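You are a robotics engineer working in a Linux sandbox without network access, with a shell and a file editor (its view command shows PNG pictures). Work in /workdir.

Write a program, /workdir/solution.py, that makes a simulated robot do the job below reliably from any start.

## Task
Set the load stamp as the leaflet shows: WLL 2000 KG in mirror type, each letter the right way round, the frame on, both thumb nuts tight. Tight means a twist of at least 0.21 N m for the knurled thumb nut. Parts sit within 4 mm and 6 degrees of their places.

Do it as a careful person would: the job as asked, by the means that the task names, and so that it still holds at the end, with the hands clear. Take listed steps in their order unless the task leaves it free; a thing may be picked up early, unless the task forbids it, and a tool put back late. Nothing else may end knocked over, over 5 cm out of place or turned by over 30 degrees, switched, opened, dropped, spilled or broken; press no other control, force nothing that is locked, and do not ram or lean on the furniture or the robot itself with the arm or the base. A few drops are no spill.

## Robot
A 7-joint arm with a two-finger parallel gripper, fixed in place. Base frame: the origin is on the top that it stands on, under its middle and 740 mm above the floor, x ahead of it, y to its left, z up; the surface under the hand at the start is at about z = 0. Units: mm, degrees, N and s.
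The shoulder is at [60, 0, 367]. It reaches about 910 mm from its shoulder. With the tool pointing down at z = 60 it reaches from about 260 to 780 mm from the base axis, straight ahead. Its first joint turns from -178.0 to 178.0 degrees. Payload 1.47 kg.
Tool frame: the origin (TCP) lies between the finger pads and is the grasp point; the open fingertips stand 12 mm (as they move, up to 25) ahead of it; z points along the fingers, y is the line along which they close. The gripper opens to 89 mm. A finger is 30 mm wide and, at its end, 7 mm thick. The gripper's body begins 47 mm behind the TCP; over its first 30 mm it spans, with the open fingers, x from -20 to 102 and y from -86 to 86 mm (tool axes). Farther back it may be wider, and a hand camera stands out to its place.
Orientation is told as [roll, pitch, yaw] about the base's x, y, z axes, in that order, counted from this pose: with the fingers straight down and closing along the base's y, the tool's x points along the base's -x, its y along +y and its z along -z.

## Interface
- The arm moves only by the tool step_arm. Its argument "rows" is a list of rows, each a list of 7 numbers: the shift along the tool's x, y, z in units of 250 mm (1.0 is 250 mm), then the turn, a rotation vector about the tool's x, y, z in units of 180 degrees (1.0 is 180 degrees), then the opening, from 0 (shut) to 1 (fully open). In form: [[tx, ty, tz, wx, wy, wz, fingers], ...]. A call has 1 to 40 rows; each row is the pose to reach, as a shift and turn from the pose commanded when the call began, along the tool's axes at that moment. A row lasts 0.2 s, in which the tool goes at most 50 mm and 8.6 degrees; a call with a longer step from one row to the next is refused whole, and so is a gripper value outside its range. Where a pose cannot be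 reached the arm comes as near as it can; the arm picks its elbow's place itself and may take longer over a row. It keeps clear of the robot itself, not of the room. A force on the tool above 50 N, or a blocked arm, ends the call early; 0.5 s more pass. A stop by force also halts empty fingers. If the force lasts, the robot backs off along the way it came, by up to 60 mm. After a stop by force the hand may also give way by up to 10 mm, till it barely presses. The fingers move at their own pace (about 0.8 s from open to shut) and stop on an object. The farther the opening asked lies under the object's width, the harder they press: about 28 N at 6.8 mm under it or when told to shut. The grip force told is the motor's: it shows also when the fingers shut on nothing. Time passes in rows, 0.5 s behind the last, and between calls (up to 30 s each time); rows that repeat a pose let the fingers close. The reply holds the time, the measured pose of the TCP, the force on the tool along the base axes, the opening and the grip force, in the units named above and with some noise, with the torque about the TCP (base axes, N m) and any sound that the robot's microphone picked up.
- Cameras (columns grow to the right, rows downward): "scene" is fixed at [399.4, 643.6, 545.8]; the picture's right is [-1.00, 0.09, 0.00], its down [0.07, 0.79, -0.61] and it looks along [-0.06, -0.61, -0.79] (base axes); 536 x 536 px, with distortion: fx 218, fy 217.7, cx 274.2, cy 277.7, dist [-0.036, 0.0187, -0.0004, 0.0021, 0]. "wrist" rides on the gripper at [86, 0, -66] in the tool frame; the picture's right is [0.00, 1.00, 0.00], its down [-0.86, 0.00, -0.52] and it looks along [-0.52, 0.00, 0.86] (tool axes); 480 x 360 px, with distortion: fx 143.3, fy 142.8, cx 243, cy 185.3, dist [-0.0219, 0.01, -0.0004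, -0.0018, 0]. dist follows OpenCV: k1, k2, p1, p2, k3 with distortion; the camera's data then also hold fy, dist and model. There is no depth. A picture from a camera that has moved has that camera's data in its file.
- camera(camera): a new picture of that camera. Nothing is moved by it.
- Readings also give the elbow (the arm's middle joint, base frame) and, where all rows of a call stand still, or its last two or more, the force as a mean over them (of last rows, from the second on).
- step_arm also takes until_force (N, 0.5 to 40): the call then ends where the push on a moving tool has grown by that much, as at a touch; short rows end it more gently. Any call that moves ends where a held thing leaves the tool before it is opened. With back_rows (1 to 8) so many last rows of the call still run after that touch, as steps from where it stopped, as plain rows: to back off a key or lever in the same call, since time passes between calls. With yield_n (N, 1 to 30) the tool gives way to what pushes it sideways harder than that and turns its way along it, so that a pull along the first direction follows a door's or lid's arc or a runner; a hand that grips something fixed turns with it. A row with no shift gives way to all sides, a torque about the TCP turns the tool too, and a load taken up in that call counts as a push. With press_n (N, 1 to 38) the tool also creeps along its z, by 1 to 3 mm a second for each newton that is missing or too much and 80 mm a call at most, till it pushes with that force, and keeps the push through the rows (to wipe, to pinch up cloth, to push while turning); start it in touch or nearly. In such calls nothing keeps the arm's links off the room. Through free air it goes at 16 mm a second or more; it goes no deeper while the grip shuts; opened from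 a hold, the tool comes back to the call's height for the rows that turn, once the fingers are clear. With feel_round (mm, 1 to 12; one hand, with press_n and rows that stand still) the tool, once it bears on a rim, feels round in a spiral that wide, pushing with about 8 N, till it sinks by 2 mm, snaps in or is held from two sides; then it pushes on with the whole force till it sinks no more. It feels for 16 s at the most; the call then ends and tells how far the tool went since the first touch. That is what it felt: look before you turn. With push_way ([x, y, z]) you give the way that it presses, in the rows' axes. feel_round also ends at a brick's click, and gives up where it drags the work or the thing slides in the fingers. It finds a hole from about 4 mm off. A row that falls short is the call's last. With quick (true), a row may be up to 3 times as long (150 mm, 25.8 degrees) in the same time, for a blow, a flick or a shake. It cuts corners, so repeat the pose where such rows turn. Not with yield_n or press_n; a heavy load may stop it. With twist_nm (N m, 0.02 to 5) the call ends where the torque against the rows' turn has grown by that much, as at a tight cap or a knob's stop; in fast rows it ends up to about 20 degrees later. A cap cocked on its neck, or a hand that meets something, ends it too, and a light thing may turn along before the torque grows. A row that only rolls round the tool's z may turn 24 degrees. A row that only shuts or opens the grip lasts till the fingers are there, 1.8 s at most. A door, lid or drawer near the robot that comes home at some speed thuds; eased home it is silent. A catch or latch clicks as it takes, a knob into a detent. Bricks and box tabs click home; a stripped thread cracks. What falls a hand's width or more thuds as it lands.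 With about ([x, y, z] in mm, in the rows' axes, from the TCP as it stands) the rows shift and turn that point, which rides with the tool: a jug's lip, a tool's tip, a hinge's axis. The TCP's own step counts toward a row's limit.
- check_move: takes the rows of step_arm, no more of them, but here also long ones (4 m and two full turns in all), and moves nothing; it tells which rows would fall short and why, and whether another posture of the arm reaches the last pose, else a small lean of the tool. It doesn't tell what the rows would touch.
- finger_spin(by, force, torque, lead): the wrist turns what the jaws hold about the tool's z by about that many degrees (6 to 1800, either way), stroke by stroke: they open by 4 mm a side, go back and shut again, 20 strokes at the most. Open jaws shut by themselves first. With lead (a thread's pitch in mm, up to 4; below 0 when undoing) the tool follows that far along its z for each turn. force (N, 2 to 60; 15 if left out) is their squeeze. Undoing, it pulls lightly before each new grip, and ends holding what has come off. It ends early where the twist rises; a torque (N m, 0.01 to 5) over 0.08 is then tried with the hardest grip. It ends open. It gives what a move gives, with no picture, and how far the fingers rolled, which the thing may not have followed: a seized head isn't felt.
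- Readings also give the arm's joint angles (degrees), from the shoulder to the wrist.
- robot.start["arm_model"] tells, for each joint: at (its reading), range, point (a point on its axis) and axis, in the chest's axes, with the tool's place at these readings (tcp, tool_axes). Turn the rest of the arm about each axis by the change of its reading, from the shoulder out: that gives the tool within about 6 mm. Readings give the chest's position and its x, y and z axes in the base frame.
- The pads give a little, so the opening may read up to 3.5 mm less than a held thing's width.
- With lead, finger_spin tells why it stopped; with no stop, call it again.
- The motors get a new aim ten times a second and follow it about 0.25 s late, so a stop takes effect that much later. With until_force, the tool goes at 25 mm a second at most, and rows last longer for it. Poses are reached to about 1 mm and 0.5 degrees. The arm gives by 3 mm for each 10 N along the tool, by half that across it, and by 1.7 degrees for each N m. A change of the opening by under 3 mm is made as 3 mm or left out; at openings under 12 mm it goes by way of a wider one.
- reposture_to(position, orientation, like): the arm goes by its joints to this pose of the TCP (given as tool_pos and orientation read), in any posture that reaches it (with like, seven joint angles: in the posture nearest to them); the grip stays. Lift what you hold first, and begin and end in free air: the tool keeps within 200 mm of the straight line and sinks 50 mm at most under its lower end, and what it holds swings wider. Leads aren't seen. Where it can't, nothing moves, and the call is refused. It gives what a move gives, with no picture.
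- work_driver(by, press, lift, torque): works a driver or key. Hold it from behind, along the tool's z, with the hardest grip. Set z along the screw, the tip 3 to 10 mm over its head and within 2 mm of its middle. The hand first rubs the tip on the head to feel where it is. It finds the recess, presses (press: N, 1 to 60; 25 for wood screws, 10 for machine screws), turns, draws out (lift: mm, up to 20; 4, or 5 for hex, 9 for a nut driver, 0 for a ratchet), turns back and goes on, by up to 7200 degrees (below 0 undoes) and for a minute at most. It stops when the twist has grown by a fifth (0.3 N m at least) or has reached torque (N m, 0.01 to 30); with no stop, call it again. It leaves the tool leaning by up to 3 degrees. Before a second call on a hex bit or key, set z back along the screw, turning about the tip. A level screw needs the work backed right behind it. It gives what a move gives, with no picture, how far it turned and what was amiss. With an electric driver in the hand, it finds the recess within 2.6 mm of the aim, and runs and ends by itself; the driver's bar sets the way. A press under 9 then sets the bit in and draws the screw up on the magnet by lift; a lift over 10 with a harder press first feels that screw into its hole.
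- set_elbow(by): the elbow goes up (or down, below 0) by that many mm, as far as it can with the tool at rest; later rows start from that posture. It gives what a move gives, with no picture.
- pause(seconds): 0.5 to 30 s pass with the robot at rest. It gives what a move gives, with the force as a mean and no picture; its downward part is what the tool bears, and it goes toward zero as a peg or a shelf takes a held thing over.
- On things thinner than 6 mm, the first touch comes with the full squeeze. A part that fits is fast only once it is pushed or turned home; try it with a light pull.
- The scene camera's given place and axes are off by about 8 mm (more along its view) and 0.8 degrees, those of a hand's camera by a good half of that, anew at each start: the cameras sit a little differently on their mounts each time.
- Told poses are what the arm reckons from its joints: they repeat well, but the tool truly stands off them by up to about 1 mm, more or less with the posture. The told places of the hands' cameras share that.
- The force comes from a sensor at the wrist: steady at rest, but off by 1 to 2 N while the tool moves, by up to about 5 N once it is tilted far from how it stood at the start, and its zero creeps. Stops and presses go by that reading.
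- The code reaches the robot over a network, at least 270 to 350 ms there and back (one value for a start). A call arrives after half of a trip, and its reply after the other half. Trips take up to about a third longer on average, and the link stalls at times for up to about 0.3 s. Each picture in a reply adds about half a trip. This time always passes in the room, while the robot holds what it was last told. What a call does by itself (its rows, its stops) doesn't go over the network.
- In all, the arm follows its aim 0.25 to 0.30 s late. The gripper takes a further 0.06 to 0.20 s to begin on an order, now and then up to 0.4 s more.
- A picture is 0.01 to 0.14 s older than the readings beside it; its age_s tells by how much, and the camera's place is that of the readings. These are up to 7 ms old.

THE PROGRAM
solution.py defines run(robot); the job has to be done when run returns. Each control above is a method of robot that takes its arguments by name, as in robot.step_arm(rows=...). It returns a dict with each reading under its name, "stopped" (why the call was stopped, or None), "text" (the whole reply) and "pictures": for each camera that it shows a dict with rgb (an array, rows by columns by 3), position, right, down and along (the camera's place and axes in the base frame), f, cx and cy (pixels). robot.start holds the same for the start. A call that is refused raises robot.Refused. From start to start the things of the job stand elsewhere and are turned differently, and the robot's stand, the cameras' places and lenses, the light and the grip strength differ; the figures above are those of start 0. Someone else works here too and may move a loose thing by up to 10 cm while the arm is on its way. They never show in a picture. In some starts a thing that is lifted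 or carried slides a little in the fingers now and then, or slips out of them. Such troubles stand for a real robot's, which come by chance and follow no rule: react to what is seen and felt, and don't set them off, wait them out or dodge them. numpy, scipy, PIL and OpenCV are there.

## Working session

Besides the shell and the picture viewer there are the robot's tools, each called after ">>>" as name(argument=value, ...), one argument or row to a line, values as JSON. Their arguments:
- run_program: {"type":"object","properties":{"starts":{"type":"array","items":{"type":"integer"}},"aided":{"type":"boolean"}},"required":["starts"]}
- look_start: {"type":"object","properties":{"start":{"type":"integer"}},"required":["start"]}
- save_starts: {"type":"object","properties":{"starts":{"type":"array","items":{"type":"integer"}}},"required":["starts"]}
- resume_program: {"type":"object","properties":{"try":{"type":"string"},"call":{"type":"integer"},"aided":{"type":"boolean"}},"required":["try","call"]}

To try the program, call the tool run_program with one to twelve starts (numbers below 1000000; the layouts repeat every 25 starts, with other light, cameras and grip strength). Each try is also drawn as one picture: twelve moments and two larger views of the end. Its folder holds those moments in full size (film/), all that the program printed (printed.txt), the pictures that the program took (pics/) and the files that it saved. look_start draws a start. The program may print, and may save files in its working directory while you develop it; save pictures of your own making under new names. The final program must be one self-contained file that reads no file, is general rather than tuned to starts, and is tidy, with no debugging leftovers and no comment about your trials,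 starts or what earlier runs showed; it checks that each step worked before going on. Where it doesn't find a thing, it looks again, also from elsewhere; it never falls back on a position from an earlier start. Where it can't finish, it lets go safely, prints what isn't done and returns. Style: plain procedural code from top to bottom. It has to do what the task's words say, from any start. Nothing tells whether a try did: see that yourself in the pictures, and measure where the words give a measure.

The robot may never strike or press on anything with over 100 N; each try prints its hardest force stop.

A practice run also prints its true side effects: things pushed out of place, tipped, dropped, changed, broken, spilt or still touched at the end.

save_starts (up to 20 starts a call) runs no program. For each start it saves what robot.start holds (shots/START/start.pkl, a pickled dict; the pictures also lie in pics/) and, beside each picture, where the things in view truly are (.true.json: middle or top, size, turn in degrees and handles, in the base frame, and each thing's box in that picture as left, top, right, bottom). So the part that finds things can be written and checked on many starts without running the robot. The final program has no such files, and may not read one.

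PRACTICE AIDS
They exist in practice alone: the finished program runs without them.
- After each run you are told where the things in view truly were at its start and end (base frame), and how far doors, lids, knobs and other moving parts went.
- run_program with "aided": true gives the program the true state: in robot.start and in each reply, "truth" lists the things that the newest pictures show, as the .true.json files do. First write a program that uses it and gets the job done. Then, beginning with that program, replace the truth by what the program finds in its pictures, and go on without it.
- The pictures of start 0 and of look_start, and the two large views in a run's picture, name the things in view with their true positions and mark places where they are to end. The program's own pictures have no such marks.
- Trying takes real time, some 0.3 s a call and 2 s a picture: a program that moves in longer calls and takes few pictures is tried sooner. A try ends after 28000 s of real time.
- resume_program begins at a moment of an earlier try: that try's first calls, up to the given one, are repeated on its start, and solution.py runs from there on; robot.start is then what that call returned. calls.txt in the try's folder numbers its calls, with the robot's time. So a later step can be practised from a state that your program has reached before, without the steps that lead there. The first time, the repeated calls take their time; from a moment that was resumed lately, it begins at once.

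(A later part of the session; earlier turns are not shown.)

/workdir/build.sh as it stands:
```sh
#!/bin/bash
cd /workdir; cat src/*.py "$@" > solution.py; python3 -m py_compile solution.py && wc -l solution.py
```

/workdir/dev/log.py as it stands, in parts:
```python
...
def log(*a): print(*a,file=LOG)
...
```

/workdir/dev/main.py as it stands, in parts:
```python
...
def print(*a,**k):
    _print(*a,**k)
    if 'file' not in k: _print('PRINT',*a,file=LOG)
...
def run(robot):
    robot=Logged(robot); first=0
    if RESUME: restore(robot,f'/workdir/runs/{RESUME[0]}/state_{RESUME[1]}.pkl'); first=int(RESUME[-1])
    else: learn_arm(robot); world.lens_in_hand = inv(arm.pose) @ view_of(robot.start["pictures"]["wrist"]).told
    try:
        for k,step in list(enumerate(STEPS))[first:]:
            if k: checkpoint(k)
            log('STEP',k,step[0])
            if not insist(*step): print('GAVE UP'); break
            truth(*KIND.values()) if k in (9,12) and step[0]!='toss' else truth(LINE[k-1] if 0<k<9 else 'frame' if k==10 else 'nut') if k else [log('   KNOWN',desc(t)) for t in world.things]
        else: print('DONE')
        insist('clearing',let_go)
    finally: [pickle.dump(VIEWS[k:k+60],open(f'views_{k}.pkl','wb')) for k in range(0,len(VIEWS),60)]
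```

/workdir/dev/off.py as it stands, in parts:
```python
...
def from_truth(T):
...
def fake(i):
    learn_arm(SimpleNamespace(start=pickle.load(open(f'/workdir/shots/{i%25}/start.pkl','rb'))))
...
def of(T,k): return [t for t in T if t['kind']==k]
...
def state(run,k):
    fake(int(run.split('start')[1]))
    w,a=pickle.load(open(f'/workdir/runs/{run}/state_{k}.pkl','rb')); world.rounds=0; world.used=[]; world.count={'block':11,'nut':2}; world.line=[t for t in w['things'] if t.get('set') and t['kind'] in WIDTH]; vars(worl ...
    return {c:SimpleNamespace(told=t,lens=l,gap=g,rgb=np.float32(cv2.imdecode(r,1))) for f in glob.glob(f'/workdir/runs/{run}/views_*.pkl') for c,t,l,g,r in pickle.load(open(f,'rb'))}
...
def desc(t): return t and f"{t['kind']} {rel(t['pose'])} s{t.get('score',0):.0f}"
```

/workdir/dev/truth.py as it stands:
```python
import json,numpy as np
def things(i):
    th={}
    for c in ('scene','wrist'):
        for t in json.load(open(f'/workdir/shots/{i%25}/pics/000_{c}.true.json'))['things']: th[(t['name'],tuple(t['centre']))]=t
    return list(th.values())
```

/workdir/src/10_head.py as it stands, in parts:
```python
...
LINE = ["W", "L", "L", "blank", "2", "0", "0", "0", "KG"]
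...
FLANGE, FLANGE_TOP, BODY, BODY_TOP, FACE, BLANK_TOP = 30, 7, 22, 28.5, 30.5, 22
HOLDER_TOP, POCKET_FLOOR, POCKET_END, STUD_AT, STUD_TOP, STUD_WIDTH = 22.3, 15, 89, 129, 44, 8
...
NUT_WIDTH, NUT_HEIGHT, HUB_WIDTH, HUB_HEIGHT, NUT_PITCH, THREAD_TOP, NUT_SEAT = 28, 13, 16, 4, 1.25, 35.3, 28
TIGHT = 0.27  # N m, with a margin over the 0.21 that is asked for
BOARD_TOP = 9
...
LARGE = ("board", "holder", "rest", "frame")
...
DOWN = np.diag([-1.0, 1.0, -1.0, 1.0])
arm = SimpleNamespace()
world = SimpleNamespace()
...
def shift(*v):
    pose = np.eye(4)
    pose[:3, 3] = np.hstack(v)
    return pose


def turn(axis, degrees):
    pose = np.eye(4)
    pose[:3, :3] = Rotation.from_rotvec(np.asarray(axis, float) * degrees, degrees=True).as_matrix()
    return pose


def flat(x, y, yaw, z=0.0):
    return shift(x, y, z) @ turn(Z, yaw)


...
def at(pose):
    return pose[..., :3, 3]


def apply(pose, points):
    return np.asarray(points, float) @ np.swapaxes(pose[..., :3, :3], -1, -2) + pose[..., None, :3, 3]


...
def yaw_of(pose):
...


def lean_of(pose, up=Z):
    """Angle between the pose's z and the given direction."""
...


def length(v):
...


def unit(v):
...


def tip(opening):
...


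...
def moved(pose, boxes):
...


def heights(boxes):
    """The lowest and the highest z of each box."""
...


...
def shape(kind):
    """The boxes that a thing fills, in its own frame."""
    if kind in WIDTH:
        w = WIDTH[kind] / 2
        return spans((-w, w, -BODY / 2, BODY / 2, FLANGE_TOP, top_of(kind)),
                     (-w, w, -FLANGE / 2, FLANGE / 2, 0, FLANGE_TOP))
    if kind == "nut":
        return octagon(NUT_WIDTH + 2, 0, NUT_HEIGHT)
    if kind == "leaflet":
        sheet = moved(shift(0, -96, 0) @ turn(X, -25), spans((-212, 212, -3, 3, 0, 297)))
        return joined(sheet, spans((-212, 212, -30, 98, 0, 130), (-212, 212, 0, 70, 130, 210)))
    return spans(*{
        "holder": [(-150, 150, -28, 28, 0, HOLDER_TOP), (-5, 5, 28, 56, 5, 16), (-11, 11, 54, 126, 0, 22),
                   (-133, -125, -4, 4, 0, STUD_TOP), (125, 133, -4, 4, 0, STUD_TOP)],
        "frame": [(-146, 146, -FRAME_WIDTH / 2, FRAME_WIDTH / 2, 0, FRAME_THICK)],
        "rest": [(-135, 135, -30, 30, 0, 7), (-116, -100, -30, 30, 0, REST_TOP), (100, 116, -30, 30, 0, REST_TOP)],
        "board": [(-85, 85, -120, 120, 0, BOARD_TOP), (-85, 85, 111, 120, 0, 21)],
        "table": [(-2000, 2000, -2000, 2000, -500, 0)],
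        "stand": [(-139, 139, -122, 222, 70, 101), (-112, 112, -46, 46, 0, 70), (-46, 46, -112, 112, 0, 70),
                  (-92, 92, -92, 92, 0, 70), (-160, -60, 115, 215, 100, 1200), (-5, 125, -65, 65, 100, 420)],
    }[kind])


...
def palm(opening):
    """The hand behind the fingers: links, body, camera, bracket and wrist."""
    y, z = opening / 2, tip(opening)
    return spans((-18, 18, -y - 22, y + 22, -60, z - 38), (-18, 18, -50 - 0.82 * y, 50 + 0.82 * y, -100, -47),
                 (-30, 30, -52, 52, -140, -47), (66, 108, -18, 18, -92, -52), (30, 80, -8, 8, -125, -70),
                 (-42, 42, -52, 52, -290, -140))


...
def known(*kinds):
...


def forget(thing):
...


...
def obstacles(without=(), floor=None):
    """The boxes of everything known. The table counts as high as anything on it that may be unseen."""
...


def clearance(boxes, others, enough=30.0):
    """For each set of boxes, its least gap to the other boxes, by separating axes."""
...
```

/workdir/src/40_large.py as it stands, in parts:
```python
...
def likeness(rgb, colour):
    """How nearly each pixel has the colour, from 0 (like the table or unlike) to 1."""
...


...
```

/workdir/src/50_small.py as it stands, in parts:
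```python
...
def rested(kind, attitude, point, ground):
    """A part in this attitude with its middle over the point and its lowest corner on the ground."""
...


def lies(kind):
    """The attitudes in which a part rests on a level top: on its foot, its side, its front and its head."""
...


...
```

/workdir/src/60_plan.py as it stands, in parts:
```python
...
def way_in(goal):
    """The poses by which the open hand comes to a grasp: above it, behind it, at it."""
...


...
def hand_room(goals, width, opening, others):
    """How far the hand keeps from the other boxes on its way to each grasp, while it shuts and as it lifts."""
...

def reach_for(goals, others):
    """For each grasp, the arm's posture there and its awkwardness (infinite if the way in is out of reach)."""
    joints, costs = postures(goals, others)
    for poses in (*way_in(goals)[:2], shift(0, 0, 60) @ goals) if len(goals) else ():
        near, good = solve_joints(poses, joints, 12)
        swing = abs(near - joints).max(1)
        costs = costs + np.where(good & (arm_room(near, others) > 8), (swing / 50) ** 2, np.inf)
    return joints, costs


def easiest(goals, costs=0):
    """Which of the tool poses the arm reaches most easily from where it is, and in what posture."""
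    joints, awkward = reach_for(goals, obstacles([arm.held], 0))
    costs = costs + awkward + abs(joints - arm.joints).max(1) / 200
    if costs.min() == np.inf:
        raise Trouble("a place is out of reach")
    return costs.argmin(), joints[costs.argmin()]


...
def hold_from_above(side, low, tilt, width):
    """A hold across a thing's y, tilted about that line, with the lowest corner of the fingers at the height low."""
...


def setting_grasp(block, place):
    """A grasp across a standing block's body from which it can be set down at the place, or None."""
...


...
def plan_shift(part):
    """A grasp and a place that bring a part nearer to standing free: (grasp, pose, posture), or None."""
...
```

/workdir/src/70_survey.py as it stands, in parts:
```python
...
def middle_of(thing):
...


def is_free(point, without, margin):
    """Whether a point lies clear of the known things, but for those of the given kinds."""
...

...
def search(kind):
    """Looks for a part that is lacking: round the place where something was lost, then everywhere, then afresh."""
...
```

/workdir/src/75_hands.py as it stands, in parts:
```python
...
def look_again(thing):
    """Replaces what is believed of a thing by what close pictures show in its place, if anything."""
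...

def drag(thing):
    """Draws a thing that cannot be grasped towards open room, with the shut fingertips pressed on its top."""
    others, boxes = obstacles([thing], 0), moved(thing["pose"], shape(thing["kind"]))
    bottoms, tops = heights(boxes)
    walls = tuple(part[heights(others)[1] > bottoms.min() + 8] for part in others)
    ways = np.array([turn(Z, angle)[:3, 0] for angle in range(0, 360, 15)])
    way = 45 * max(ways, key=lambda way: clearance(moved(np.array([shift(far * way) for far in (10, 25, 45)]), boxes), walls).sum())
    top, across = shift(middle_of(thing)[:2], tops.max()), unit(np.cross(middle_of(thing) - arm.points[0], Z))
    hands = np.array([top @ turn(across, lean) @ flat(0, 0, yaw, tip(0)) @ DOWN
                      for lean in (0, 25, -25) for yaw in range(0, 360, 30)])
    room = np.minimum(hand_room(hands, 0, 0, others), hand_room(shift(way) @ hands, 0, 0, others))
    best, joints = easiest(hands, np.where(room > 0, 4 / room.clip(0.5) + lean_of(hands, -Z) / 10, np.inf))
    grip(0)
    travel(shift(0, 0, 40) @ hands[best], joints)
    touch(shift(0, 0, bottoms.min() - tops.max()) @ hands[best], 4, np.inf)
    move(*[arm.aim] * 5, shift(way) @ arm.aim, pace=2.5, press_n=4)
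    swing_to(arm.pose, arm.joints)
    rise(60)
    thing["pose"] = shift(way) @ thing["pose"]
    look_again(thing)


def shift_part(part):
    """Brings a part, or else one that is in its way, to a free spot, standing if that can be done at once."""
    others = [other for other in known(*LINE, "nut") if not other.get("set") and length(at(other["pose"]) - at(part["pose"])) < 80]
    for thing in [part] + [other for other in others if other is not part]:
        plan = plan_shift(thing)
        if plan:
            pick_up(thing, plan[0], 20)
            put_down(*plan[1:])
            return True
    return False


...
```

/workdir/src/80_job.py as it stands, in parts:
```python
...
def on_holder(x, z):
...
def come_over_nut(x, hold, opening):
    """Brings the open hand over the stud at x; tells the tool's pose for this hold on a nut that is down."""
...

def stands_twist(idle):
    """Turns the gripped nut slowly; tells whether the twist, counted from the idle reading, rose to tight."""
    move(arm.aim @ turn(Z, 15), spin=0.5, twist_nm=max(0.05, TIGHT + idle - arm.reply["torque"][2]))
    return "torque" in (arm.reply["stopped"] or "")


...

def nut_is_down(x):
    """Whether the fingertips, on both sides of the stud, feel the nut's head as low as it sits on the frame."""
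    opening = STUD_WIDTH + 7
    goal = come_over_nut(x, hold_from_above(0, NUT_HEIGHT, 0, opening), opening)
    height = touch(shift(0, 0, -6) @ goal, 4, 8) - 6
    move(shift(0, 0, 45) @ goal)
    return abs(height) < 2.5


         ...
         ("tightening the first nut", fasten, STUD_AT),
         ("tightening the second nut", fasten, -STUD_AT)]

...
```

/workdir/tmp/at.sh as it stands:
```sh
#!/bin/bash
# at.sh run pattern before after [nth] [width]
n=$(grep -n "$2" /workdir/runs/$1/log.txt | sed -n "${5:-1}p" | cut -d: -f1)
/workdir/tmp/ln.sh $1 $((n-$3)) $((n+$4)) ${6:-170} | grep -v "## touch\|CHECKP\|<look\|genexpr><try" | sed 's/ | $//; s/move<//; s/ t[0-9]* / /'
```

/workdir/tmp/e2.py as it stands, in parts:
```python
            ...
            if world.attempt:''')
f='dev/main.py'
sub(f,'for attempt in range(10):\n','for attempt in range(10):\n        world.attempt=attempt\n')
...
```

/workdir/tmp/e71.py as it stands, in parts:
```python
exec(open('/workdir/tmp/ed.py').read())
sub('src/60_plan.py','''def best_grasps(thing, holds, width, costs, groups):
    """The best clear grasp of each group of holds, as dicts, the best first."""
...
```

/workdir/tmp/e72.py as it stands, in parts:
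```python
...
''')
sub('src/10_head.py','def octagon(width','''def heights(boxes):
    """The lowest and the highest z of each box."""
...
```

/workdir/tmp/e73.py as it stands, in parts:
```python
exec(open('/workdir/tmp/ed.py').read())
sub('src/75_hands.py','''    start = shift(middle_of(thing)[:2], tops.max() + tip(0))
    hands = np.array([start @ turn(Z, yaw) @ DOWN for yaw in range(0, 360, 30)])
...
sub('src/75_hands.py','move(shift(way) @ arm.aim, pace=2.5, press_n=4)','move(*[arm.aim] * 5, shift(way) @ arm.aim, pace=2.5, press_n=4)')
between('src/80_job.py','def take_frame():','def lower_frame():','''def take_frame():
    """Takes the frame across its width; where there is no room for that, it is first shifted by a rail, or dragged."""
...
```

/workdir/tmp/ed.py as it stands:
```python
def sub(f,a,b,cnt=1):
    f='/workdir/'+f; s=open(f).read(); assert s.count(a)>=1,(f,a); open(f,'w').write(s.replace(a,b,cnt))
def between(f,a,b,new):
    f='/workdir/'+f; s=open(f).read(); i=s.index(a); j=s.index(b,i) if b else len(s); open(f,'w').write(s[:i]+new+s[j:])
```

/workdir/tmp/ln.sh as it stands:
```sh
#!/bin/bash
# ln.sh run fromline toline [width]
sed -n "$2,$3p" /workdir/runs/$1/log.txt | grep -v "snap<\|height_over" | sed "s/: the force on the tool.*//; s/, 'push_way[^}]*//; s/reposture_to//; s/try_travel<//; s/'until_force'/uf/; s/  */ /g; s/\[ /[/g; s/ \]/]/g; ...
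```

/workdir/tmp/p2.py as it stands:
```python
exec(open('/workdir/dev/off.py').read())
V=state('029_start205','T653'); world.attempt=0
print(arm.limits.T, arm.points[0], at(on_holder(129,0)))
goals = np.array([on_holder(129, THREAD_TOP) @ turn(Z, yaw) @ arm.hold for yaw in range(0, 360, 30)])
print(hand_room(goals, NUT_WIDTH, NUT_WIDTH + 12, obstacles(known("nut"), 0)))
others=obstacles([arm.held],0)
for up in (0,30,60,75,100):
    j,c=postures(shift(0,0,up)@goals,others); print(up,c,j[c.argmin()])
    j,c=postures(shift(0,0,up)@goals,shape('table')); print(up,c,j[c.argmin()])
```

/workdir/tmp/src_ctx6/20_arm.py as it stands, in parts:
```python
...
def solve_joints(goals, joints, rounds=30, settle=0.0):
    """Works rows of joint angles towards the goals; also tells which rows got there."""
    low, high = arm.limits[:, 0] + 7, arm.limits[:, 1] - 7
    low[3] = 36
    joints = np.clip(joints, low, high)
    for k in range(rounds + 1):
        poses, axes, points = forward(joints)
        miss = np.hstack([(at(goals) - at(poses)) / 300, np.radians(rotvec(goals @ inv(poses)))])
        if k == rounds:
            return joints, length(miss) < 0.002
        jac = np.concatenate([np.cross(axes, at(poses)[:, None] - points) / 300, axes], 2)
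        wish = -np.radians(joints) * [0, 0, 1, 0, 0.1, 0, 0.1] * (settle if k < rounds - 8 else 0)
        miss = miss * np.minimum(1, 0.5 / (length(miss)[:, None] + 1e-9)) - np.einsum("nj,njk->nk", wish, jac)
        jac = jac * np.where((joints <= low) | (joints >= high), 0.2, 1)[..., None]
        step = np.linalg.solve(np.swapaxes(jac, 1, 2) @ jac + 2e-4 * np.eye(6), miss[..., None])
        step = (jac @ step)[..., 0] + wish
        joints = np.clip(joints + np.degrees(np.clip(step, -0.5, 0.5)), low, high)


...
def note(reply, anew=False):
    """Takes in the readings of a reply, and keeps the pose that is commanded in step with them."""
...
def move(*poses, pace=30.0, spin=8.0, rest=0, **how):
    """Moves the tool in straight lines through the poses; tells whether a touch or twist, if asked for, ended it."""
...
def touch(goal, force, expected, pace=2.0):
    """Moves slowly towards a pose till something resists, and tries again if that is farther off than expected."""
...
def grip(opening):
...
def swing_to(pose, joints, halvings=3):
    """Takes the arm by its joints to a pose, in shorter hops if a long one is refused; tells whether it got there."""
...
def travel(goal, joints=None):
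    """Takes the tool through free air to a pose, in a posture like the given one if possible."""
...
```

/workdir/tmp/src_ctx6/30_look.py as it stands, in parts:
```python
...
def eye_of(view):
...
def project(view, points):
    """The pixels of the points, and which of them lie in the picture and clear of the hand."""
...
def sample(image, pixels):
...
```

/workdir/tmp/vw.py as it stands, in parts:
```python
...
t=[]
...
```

```bash
cd /workdir && python3 - <<'EOF'
exec(open('/workdir/tmp/ed.py').read())
sub('src/20_arm.py','    low[3] = 36\n','    low[3], high[3] = 36, arm.limits[3, 1] - 2\n')
EOF
python3 tmp/p2.py | awk 'NR<3 || NR%2==1'; cat > tmp/p3.py <<'EOF'
exec(open('/workdir/dev/off.py').read())
for i in range(25):
    fake(i); T=from_truth(true_things(i)); world.things=[t for t in T if t['kind'] in (*LARGE,'leaflet')]; world.holder=of(T,'holder')[0]; world.unseen=42
    hold=hold_from_above(0,2.5,0,NUT_WIDTH); out=[]
    for x in (129,-129):
        goals = np.array([on_holder(x, THREAD_TOP) @ turn(Z, yaw) @ hold for yaw in range(0, 360, 30)])
        j,c=reach_for(goals,obstacles([],0)); out+=[round(length(at(on_holder(x,0))[:2]-[60,0])),np.isfinite(c).sum(),round(c.min(),1),round(j[c.argmin(),3])]
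    print(i,*out)
EOF
python3 tmp/p3.py
```

```text
[[-175. -116. -175.   -3. -175.  -95. -175.]
 [ 175.  118.  175.  181.  175.  178.  175.]] [ 59.9    0.12 367.1 ] [273.51 -51.5    0.  ]
[9.8  8.54 3.42 7.   3.42 8.54 9.8  8.54 3.42 7.   3.42 8.54]
0 [1.7  1.63 1.6  1.59 1.61 1.59 1.6  1.63 1.69 1.78 1.9  1.79] [-34.56   6.94   4.3  172.72 -55.24   0.63   9.23]
30 [2.03 1.93 1.85 1.81 1.79 1.81 1.85 1.92 2.02 2.15 2.43 2.16] [-13.64  -8.14   0.02 178.62  -0.01   9.52   0.67]
60 [2.1  1.99 1.91 1.93 1.92 1.93 1.91 1.99 2.09 2.19 2.44 2.23] [ -8.75 -20.69  -7.72 179.    -7.4   21.65 -54.8 ]
75 [2.06 1.96 1.88 1.84 1.82 1.84 1.88 1.95 2.05 2.18 2.42 2.19] [-13.64 -26.31   0.02 178.91   0.01  27.4    0.65]
100 [1.96 1.86 1.79 1.74 1.73 1.74 1.78 1.85 1.95 2.08 2.31 2.09] [-13.64 -34.55   0.02 177.92   0.01  36.63   0.65]
0 298 12 0.5 162 477 12 0.1 126
1 278 12 0.9 166 464 12 0.1 129
2 260 11 1.3 170 473 12 0.1 127
3 263 10 1.3 169 504 12 0.1 120
4 348 11 0.2 153 551 12 0.1 108
5 219 0 inf 173 414 12 0.1 140
6 343 11 0.2 154 551 12 0.1 108
7 349 12 0.2 153 560 12 0.1 106
8 308 11 0.3 161 473 12 0.1 127
9 281 12 0.9 166 496 12 0.1 122
10 261 11 1.3 170 473 12 0.1 127
11 262 11 1.3 169 465 12 0.1 129
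12 315 11 0.3 159 518 12 0.1 117
13 318 11 0.3 159 541 12 0.1 111
14 510 12 0.1 118 278 11 0.9 166
15 278 12 0.9 166 426 12 0.1 137
16 351 12 0.2 152 570 12 0.1 103
17 510 12 0.1 118 301 11 0.4 162
18 332 11 0.2 156 527 12 0.1 114
19 320 11 0.3 158 537 12 0.1 112
20 339 11 0.2 155 536 12 0.1 112
21 289 12 0.7 164 516 12 0.1 117
22 293 11 0.6 163 451 12 0.1 132
23 540 12 0.1 111 348 11 0.2 153
24 423 12 0.1 138 647 12 0.1 79
```

```bash
cd /workdir && python3 - <<'EOF'
exec(open('/workdir/tmp/ed.py').read())
sub('src/60_plan.py','''def reach_for(goals, others):
    """For each grasp, the arm's posture there and its awkwardness (infinite if the way in is out of reach)."""''','''def reach_for(goals, others, penalty=np.inf):
    """For each grasp, the arm's posture there and its awkwardness, with a penalty if the way in seems out of reach."""''')
sub('src/60_plan.py','(swing / 50) ** 2, np.inf)','(swing / 50) ** 2, penalty)')
sub('src/60_plan.py','reach_for(goals, obstacles([arm.held], 0))','reach_for(goals, obstacles([arm.held], 0), 10)')
EOF
cat > tmp/p4.py <<'EOF'
exec(open('/workdir/dev/off.py').read())
V=state('029_start207','T415'); world.attempt=0
print(len(arm.failed)); [print(desc(t),at(t['pose']).round()) for t in world.things if length(at(t['pose'])-[152,-77,0])<200]
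b=min(known('0'),key=lambda t:at(t['pose'])[0])
print(plan_shift(b) is not None)
P=b['pose'].copy()
for dx,dy,yaw in [(0,0,0),(1,0,0),(0,-1,0),(2,-2,0),(0,0,3),(0,0,-3)]:
    b['pose']=shift(dx,dy,0)@P@turn(Z,yaw); p=plan_shift(b); print(dx,dy,yaw,p and (p[0]['width'],round(p[0]['cost'],1),lean_of(b['pose']@p[0]['hold'],-Z).round(),p[0]['joints'].round()))
EOF
python3 tmp/p4.py; grep -c . runs/0*_start7/log.txt; tail -2 runs/0*_start7/printed.txt
```

```text
0
nut uvz[131.9  81.8   0. ] yaw-139 lean0 s76 [339. -87.   0.]
0 uvz[255.7 223.5   0. ] yaw26 lean0 s201 [151. -77.   0.]
True
0 0 0 (np.float64(33.83847270985676), np.float64(5.3), np.float64(30.0), array([-17.,  17.,   1., 168., -48.,  26.,   8.]))
1 0 0 (np.float64(33.83847270985676), np.float64(4.8), np.float64(30.0), array([-19.,  16.,   2., 169., -49.,  27.,   8.]))
0 -1 0 (np.float64(33.83847270985676), np.float64(5.5), np.float64(30.0), array([-17.,  17.,   0., 168., -48.,  26.,   8.]))
2 -2 0 (np.float64(33.83847270985676), np.float64(4.3), np.float64(40.0), array([ -8.,  23.,  -0., 162., -36.,  36.,   4.]))
0 0 3 (np.float64(33.83847270985676), np.float64(5.4), np.float64(30.0), array([-13.,  17.,  -2., 169., -49.,  26.,   8.]))
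0 0 -3 (np.float64(33.83847270985676), np.float64(4.8), np.float64(30.0), array([-16.,  16.,  -1., 169., -45.,  26.,   6.]))
860
Trouble in putting the frame on: the fingers cannot get at the frame.
GAVE UP
```

```bash
cd /workdir && cat > tmp/e74.py <<'EOF'
exec(open('/workdir/tmp/ed.py').read())
between('src/75_hands.py','def drag(thing):','def shift_part(part):','''def drag(thing):
    """Draws a thing that cannot be grasped towards open room, with the shut fingertips pressed on its top."""
    way, hand, joints = plan_drag(thing)
    grip(0)
    travel(way_in(hand)[0], joints)
    move(way_in(hand)[1], shift(0, 0, 6) @ hand, until_force=6)
    touch(shift(0, 0, -FACE) @ hand, 4, np.inf)
    move(*[arm.aim] * 5, shift(way) @ arm.aim, pace=2.5, press_n=4)
    swing_to(arm.pose, arm.joints)
    move(*way_in(arm.aim)[1::-1])
    thing["pose"] = shift(way) @ thing["pose"]
    look_again(thing)


''')
open('/workdir/src/60_plan.py','a').write('''

def plan_drag(thing):
    """The way along which a thing is best dragged, the pose of the shut hand on its top, and the posture for that."""
    others, boxes = obstacles([thing], 0), moved(thing["pose"], shape(thing["kind"]))
    bottoms, tops = heights(boxes)
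    walls = tuple(part[heights(others)[1] > bottoms.min() + 8] for part in others)
    top, outward = shift(middle_of(thing)[:2], tops.max()), (middle_of(thing) - arm.points[0]) * [1, 1, 0]

    def merit(way):
        room = clearance(moved(np.array([shift(part * way) for part in (0.2, 0.6, 1)]), boxes), walls)
        return room.sum() - abs(length(outward + way) - 460) / 4

    way = max((45 * turn(Z, angle)[:3, 0] for angle in range(0, 360, 15)), key=merit)
    hands = np.array([top @ turn(unit(np.cross(outward, Z)), lean) @ flat(0, 0, yaw, tip(0)) @ DOWN
                      for lean in (0, 25, -25, 45, -45) for yaw in range(0, 360, 30)])
    room = np.minimum(hand_room(hands, 0, 0, others), hand_room(shift(way) @ hands, 0, 0, others))
    best, joints = easiest(hands, np.where(room > 0, 4 / room.clip(0.5) + lean_of(hands, -Z) / 10, np.inf))
    return way, hands[best], joints
''')
between('src/80_job.py','def stands_twist(idle):','def nut_is_down(x):','''def stands_twist(twist):
    """Turns the gripped nut slowly; tells whether the reading of the twist rose as far as this."""
    move(arm.aim @ turn(Z, 15), spin=0.5, twist_nm=max(0.05, twist - arm.reply["torque"][2]))
    return "torque" in (arm.reply["stopped"] or "")


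def run_nut_down(nut, x):
    """Turns the nut on till it resists, then tries it with a firm grip; tells whether it stood that twist."""
    goal = come_over_nut(x, hold_from_above(0, HUB_HEIGHT, 0, NUT_WIDTH), NUT_WIDTH + 12)
    for margin in np.linspace(0.075, 0.025, 11):
        blocked = touch(flat(*at(goal)[:2], yaw_of(arm.aim @ DOWN), at(goal)[2]) @ DOWN, 6, 3, pace=5) > 3
        idle = arm.reply["torque"][2]
        gripped = not blocked and abs(grip(0) - NUT_WIDTH) < 3.5
        stood = gripped and nut.get("resists") and stands_twist(idle + TIGHT + margin)
        if gripped and not stood:
            reply = arm.robot.finger_spin(by=720, force=25, torque=TIGHT + 0.06, lead=NUT_PITCH)
            nut["resists"] = bool(note(reply, True)["stopped"])
        grip(NUT_WIDTH + 12)
        if stood or not gripped:
            break
    move(shift(0, 0, 45) @ arm.aim)
    if not gripped:
        forget(nut)
    return stood


''')
sub('src/10_head.py','TIGHT = 0.27  # N m, with a margin over the 0.21 that is asked for','TIGHT = 0.21  # N m')
sub('src/80_job.py','''("tightening the second nut", fasten, -STUD_AT)]''','''("tightening the second nut", fasten, -STUD_AT),
         ("trying the first nut again", fasten, STUD_AT)]''')
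sub('dev/main.py','k in (9,12)','k in (9,13)')
EOF
python3 tmp/e74.py; cat > tmp/mc.py <<'EOF'
exec(open('/workdir/dev/off.py').read())
rng=np.random.default_rng(int(sys.argv[1])); mode=sys.argv[2]; N=int(sys.argv[3]); res=[]
while len(res)<N:
    i=rng.integers(25); fake(i); T=from_truth(true_things(i)); world.things=[t for t in T if t['kind'] in (*LARGE,'leaflet','4','T','nut')]; world.holder=of(T,'holder')[0]; world.frame=of(T,'frame')[0]; world.unseen=42; world.used=[]
    feet = [apply(thing["pose"], [(x, y, 0) for x in (-85, 85) for y in (-120, 120)]) for thing in known("board")]+[at(t['pose']) for t in T]+[np.zeros(3)]
    world.table = cv2.convexHull(np.float32(np.vstack(feet)[:, :2]))
    for _ in range(200):
        p=at(world.holder['pose']@shift(rng.uniform(-450,450),rng.uniform(-272,246),0)); r=length(p[:2]-[60,0])
        under=abs(p[0])<148 and -131<p[1]<231
        if not under and ((mode=='near' and r<290) or (mode=='far' and 740<r<840)) and is_free(p+[0,0,5],[],24) and is_free(p+[0,0,25],[],20): break
    else: continue
    kind=rng.choice(LINE); k=rng.choice(3,p=[.7,.2,.1]); b=dict(kind=kind,pose=rested(kind,turn(Z,rng.uniform(0,360))@lies(kind)[k],p,0),score=100); world.things.append(b)
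    g=k==0 and setting_grasp(b,on_holder(0,15)); how='set' if g and g['cost']<9 else None
    if not how:
        s=plan_shift(b); how=s and ('skew' if s[0]['width']%0.5 else 'shift')
    if not how:
        try: plan_drag(b); how='drag'
        except Trouble: how='NONE'
    res.append(how)
    if how in('drag','NONE'): print(i,kind,k,p.round(),round(r),how,'leaflet',round(clearance((shift(p)[None],np.ones((1,3))),moved(known('leaflet')[0]['pose'],shape('leaflet')),200)[0]),flush=True)
print({h:res.count(h) for h in set(res)})
EOF
(timeout 560 python3 tmp/mc.py 1 near 200 > tmp/mc1.txt 2>&1 &  timeout 560 python3 tmp/mc.py 2 far 200 > tmp/mc2.txt 2>&1; wait); cat tmp/mc1.txt tmp/mc2.txt
```

```text
(no output)
```

```bash
cd /workdir && export OMP_NUM_THREADS=1 OPENBLAS_NUM_THREADS=1; sed -i 's/^    res.append(how)/    res.append(how)\n    if time.time()-t0>500: break/; s/^while len/t0=time.time()\nwhile len/' tmp/mc.py; (timeout 560 python3 tmp/mc.py 3 near 300 > tmp/mc1.txt 2>&1 &  timeout 560 python3 tmp/mc.py 4 far 300 > tmp/mc2.txt 2>&1; wait); cat tmp/mc1.txt tmp/mc2.txt
```

```text
(no output)
```

```bash
cd /workdir && export OMP_NUM_THREADS=1 OPENBLAS_NUM_THREADS=1; sed -i 's/is_free(p+\[0,0,5\],\[\],24) and is_free(p+\[0,0,25\],\[\],20)/clearance((shift(p+[0,0,15])[None],np.array([[1,1,15.]])),obstacles([],-100))[0]>22/; s/t0>500/t0>240/' tmp/mc.py; (timeout 300 python3 tmp/mc.py 3 near 300 > tmp/mc1.txt 2>&1 &  timeout 300 python3 tmp/mc.py 4 far 300 > tmp/mc2.txt 2>&1; wait); cat tmp/mc1.txt tmp/mc2.txt
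```

```text
{'shift': 233, 'skew': 4, 'set': 63}
{'shift': 139, 'skew': 7}
```

```bash
cd /workdir && for r in 220 221 205 206; do echo == $r; grep -n "PRINT" runs/029_start$r/log.txt | grep -v "out of reach" | cut -c1-110; done; tmp/at.sh 029_start221 "ended early" 7 4 1 180;  tmp/at.sh 029_start221 "did not close" 12 0 1 170; ./build.sh dev/log.py dev/main.py
```

```text
== 220
452:PRINT Trouble in setting block 4 (blank): the fingers did not close on the blank.
639:PRINT Trouble in setting block 5 (2): the 2 is not where it was.
1077:PRINT DONE
== 221
357:PRINT Trouble in setting block 1 (W): the W is not where it was.
386:PRINT Trouble in setting block 2 (L): the L has slipped in the fingers.
389:PRINT Trouble in setting block 2 (L): a move ended early (None).
906:PRINT Trouble in setting block 9 (KG): the fingers did not close on the KG.
948:PRINT Trouble in setting block 9 (KG): the KG has slipped in the fingers.
1248:PRINT DONE
== 205
747:PRINT Trouble in setting block 8 (0): the 4 is not where it was.
803:PRINT Trouble in setting block 8 (0): the fingers did not close on the 0.
1218:PRINT GAVE UP
== 206
326:PRINT Trouble in setting block 2 (L): the L is not where it was.
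962:PRINT Trouble in tightening the first nut: the nut is not where it was.
1110:PRINT DONE
286 grip<pick_up 3 uvz [-328.2 -161.5 45.6] rpy [0.1 -0.2 58] F [0.1 -0 -0.3] T [-0.01 0.06 0] op 22.1
287 pick_up<take_part 3 uvz [-328.3 -162 106.3] rpy [0.2 -0.2 58] F [0 -0.1 -1.1] T [0.03 0 -0.01] op 22.1
PRINT Trouble in setting block 2 (L): the L has slipped in the fingers.
289 rise<let_go 1 uvz [-192 -38.3 124.4] rpy [0.3 0.1 31.2] F [0.2 -0.2 -0.5] T [0.04 0.02 0] op 0.0
PRINT Trouble in setting block 2 (L): a move ended early (None).
290 rise<let_go 1 uvz [-192.1 -38.4 124.5] rpy [0.3 0.1 31.2] F [0.2 -0.2 -0.5] T [0.04 0.05 0] op 0.0
291 grip<search 3 uvz [-192.1 -38.4 124.3] rpy [0.3 0.1 31.2] F [0.2 -0.2 -0.5] T [0.03 0.03 0] op 88.8
 ## agreement KG [145 151] [0 0]
 ## is_there KG uvz[156.5 81.3 16] yaw-96 lean101 s242 True 0.0s
607 pick_up<shift_part 2 {uf: 8} uvz [93.4 88.4 45.7] rpy [0.1 69.8 173.9] F [-0.8 -0.6 3] T [0.05 0.26 0.05] op 46.7 | stopped in row 2
608 touch<g 7 {uf: 6} uvz [94.3 88.5 45.4] rpy [-0.4 69.7 173.7] F [0.1 0.2 0.1] T [-0.02 -0 -0.03] op 46.7 | stopped in row 3
609 touch<g 7 {uf: 6} uvz [94.7 88.8 46.2] rpy [-0.5 70.3 173.7] F [1.4 -0.3 2.5] T [0.05 0.18 -0.03] op 46.7 | stopped in row 2
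610 grip<pick_up 3 uvz [94.7 88.1 46.6] rpy [-0.5 70.6 173.2] F [2.1 -0.8 3] T [0.05 0.22 0] op 46.7
611 pick_up<shift_part 3 uvz [93.5 87.2 83.7] rpy [1 71 174.2] F [0.2 0.4 -0.5] T [-0.04 -0.07 -0.08] op 46.7
PRINT Trouble in setting block 9 (KG): the fingers did not close on the KG.
1970 solution.py
```

```bash
cd /workdir && python3 tmp/vw.py 029_start221 606 615 617 619; cat > tmp/p5.py <<'EOF'
exec(open('/workdir/dev/off.py').read())
V=state('029_start221','9'); world.attempt=0
[print(desc(t)) for t in world.things if not t.get('set')]
P=shift(93.4,88.4,45.7); P[:3,:3]=Rotation.from_euler('xyz',[0.1,69.8,173.9],degrees=True).as_matrix(); P=world.holder['pose']@P@DOWN
print(P)
EOF
python3 tmp/p5.py; grep "^60[3-7] " runs/029_start221/log.txt | cut -c1-200
```

```text
holder uvz[ 0. -0.  0.] yaw-0 lean0 s0
frame uvz[  -1.4 -152.6   21. ] yaw-174 lean0 s0
leaflet uvz[-73.7 302.5   0. ] yaw-1 lean0 s0
board uvz[-287.5  -58.9    0. ] yaw-6 lean0 s0
board uvz[270.4  50.4   0. ] yaw-0 lean0 s0
rest uvz[  -1.4 -152.6    0. ] yaw-174 lean0 s0
T uvz[310.1 105.3   9. ] yaw-6 lean0 s193
KG uvz[156.5  81.3  16. ] yaw-96 lean101 s242
nut uvz[ 67.3 111.4   0. ] yaw102 lean0 s77
nut uvz[ 63.  168.4   0. ] yaw83 lean0 s73
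4 uvz[-241.9   -8.6    9. ] yaw1 lean0 s197
[[ -0.05  -0.99  -0.13 338.84]
 [ -0.34   0.14  -0.93 251.46]
 [  0.94   0.    -0.35  45.7 ]
 [  0.     0.     0.     1.  ]]
603 t1301 swing_to<<genexpr><try_travel reposture_to  uvz [-78.3   0.3 150.4] rpy [   0.    0. -180.] F [ 0.1 -0.3 -0.8] T [0.06 0.   0.  ] op 46.7 | 
604 t1304 swing_to<<genexpr><try_travel reposture_to  uvz [ 94.9  88.1 123.3] rpy [  0.2  70.5 173.7] F [-0.3  0.4 -0.3] T [-0.02 -0.07 -0.05] op 46.7 | 
605 t1305 swing_to<<genexpr><try_travel reposture_to  uvz [94.4 88.3 83.5] rpy [  0.3  70.5 173.9] F [-0.2  0.1 -0.3] T [ 0.   -0.04 -0.01] op 46.7 | 
606 snap<snap<is_there camera {'camera': 'wrist'}
607 t1308 move<pick_up<shift_part 2 {'until_force': 8} uvz [93.4 88.4 45.7] rpy [  0.1  69.8 173.9] F [-0.8 -0.6  3. ] T [0.05 0.26 0.05] op 46.7 | stopped in row 2: the force on the tool changed by a
```

View /workdir/tmp/a.png

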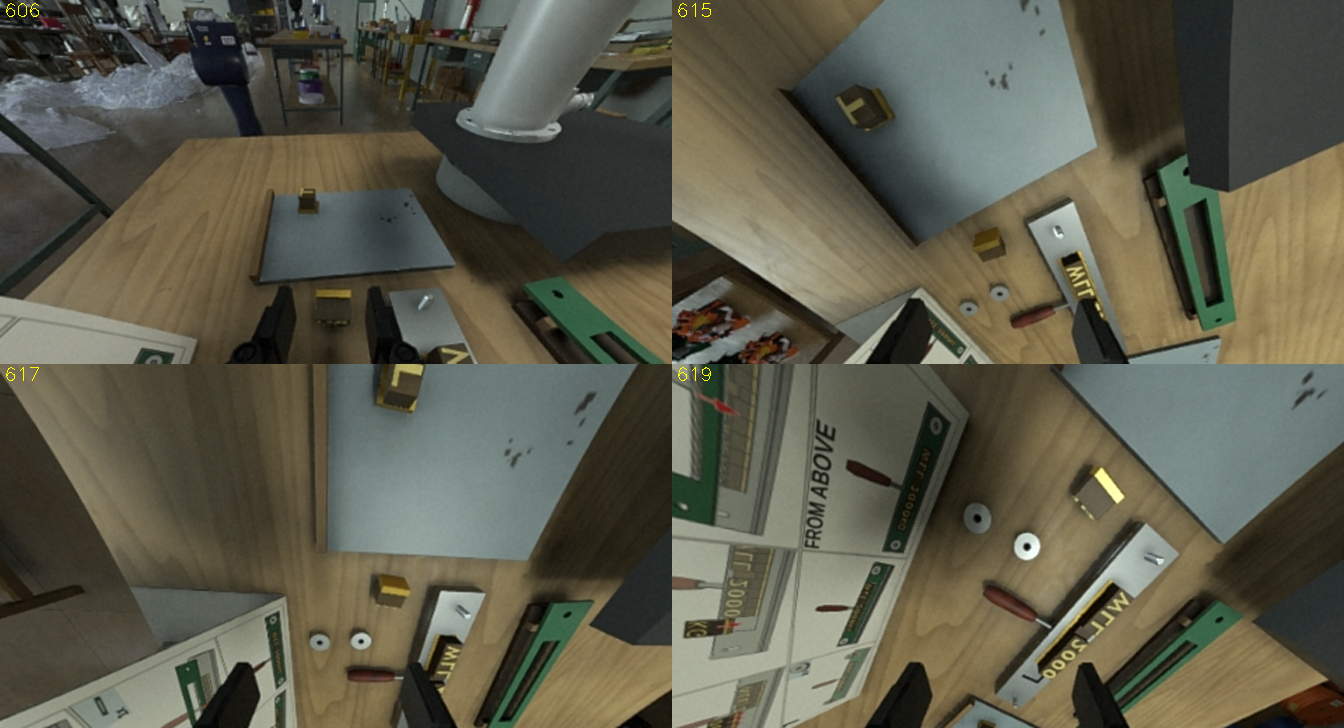

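```bash
cd /workdir && cat > tmp/p6.py <<'EOF'
exec(open('/workdir/dev/off.py').read())
V=state('029_start221','9')
H=world.holder['pose']
# space carving of red handle
vs=[V[k] for k in V if k<260 or 610<k<640]
v,z=np.meshgrid(np.arange(20,150,2.),np.arange(-10,70,1.))
P=apply(H,np.dstack([v*0,v,z]).reshape(-1,3)).reshape(*v.shape,3)
tot=0;n=0
for w in vs:
    px,seen=project(w,P)
    if seen.all() and length(eye_of(w)-P[30,30])<330: tot=tot+likeness(sample(w.rgb,px),'red'); n+=1
im=tot/n; print(n)
for zi in range(60,0,-3): print(f'{z[zi,0]:4.0f}',''.join(str(min(9,int(x*10))) for x in im[zi]))
EOF
python3 tmp/p6.py
```

```text
4
  50 00000000000000000112222222222222222222000000000000000000000000000
  47 00000000000000012222222222222222222222220000000000000000000000000
  44 00000000000000122122222222222222222222222210000000000000000000000
  41 00000000000001222222222222222222222222222222100000000000000000000
  38 00000000000000222222222222222222222222222222220000000000000000000
  35 00000000000000222222222222222222222222233233332100000000000000000
  32 00000000000000222222222223344444444445545555566632100000000000000
  29 00000000000000022222234556777766666777778778889986531000000000000
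  26 00000000000000002223678788999999999999999999999999876300000000000
  23 00000000000000000239999999999998666789999999999999987620000000000
  20 00000000000000000379999999877643323456788888888888886400000000000
  17 00000000000000000267788887643322222234566666777777765500000000000
  14 00000000000000002367778776533222222345667767777777766530000000000
  11 00000000000000222578999997764434456778999999988888878310000000000
   8 00000000000002226778999999987777789999999999999999997321100000000
   5 00000000000222277779999999999999999999999999999999977322110000000
   2 00000000002222477779999999999999999999999999999999878222221000000
  -1 00000000002211553567999999999999999999799999998797786222222100000
  -4 00000000000122444456777788866987777686899967866767674222222210000
  -7 00000000000000145454699788787775776667687656765566542222222221000
```

```bash
cd /workdir && cat > tmp/p7.py <<'EOF'
import re,glob,numpy as np
from scipy.spatial.transform import Rotation
D=np.diag([-1,1,-1.]); ds=np.array([50,65,78,90,110,140,170,200]); rows=[]
for f in glob.glob('/workdir/runs/0[12]*/log.txt'):
    for l in open(f):
        m=re.search(r'uvz \[([^\]]*)\] rpy \[([^\]]*)\] F \[([^\]]*)\] T \[([^\]]*)\]',l)
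        if not m: continue
        p,a,F,T=[np.array(x.split(),float) for x in m.groups()]
        if p[2]>70: continue
        R=Rotation.from_euler('xyz',a,degrees=True).as_matrix()@D
        if R[2,0]>0.7: rows.append(((p[2]-ds*R[2,2])/R[2,0],F,T,f.split('/')[-2],l.split()[0],l.split()[2][:22]))
rows.sort(key=lambda r:r[0][2]); seen=set()
for r in rows:
    k=(r[3],int(r[4])//12)
    if k not in seen and len(seen)<14: seen.add(k); print(r[0].round(),*r[1:])
EOF
python3 tmp/p7.py
```

```text
[44. 49. 54. 58. 65. 76. 87. 98.] [ 0.4  0.6 -0.2] [-0.07  0.03  0.04] 022_start6 272 move<touch<g
[44. 49. 54. 58. 65. 76. 87. 98.] [-0.3  1.7  1.2] [-0.13  0.17 -0.14] 026_start2020 396 move<touch<g
[49. 52. 54. 56. 60. 65. 70. 76.] [ 0.  -1.3  0.7] [ 0.04 -0.03 -0.2 ] 026_start2022 672 move<grip<release
[49. 52. 54. 56. 60. 66. 71. 76.] [ 0.5 -1.5 -0.2] [ 0.09 -0.07 -0.3 ] 026_start2022 670 move<touch<g
[49. 52. 54. 57. 60. 66. 71. 76.] [ 1.  -1.6  1.1] [ 0.22 -0.22 -0.16] 029_start220 409 move<touch<g
[45. 50. 55. 59. 66. 77. 88. 98.] [-1.9 -2.5  0.3] [ 0.12 -0.14 -0.11] 025_start18 558 move<touch<g
[ 45.  51.  55.  60.  67.  78.  89. 100.] [ 0.8 -1.1 -0.8] [ 0.02  0.13 -0.19] 029_start221 565 move<grip<release
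[ 46.  51.  56.  60.  68.  78.  89. 100.] [-0.3  0.4 -0.1] [-0.01  0.04  0.09] 029_start206 314 move<grip<pick_up
[ 47.  52.  57.  61.  69.  80.  91. 102.] [ 1.1 -1.6 -0.8] [ 0.11  0.16 -0.19] 029_start221 319 move<touch<g
[ 48.  53.  58.  62.  69.  80.  91. 102.] [-0.2 -0.6 -0.3] [ 0.09 -0.03  0.1 ] 025_start15 246 move<touch<g
[ 48.  53.  58.  62.  70.  81.  92. 103.] [0.5 0.3 1.3] [-0.07 -0.15  0.03] 025_start11 306 move<grip<pick_up
[ 48.  53.  58.  62.  70.  80.  91. 102.] [-0.1 -0.3  0.4] [ 0.01 -0.03  0.01] 022_start5 456 move<touch<g
[ 48.  53.  58.  63.  70.  81.  92. 103.] [0.6 0.1 1.7] [-0.07 -0.2   0.03] 025_start11 338 move<grip<pick_up
[ 48.  54.  59.  63.  70.  81.  92. 103.] [-1.3 -1.5 -0.1] [ 0.09 -0.11 -0.18] 025_start18 308 move<touch<g
```

```bash
cd /workdir && python3 - <<'EOF'
exec(open('/workdir/tmp/ed.py').read())
sub('src/10_head.py','(-5, 5, 28, 56, 5, 16), (-11, 11, 54, 126, 0, 22)','(-5, 5, 28, 56, 8, 19), (-13, 13, 54, 128, 0, 28)')
sub('src/10_head.py','''                 (-42, 42, -52, 52, -290, -140))''','''                 (-48, 48, -30, 30, -140, -76), (-42, 42, -52, 52, -290, -140))''')
EOF
./build.sh dev/log.py dev/main.py
```

```text
1970 solution.py
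```

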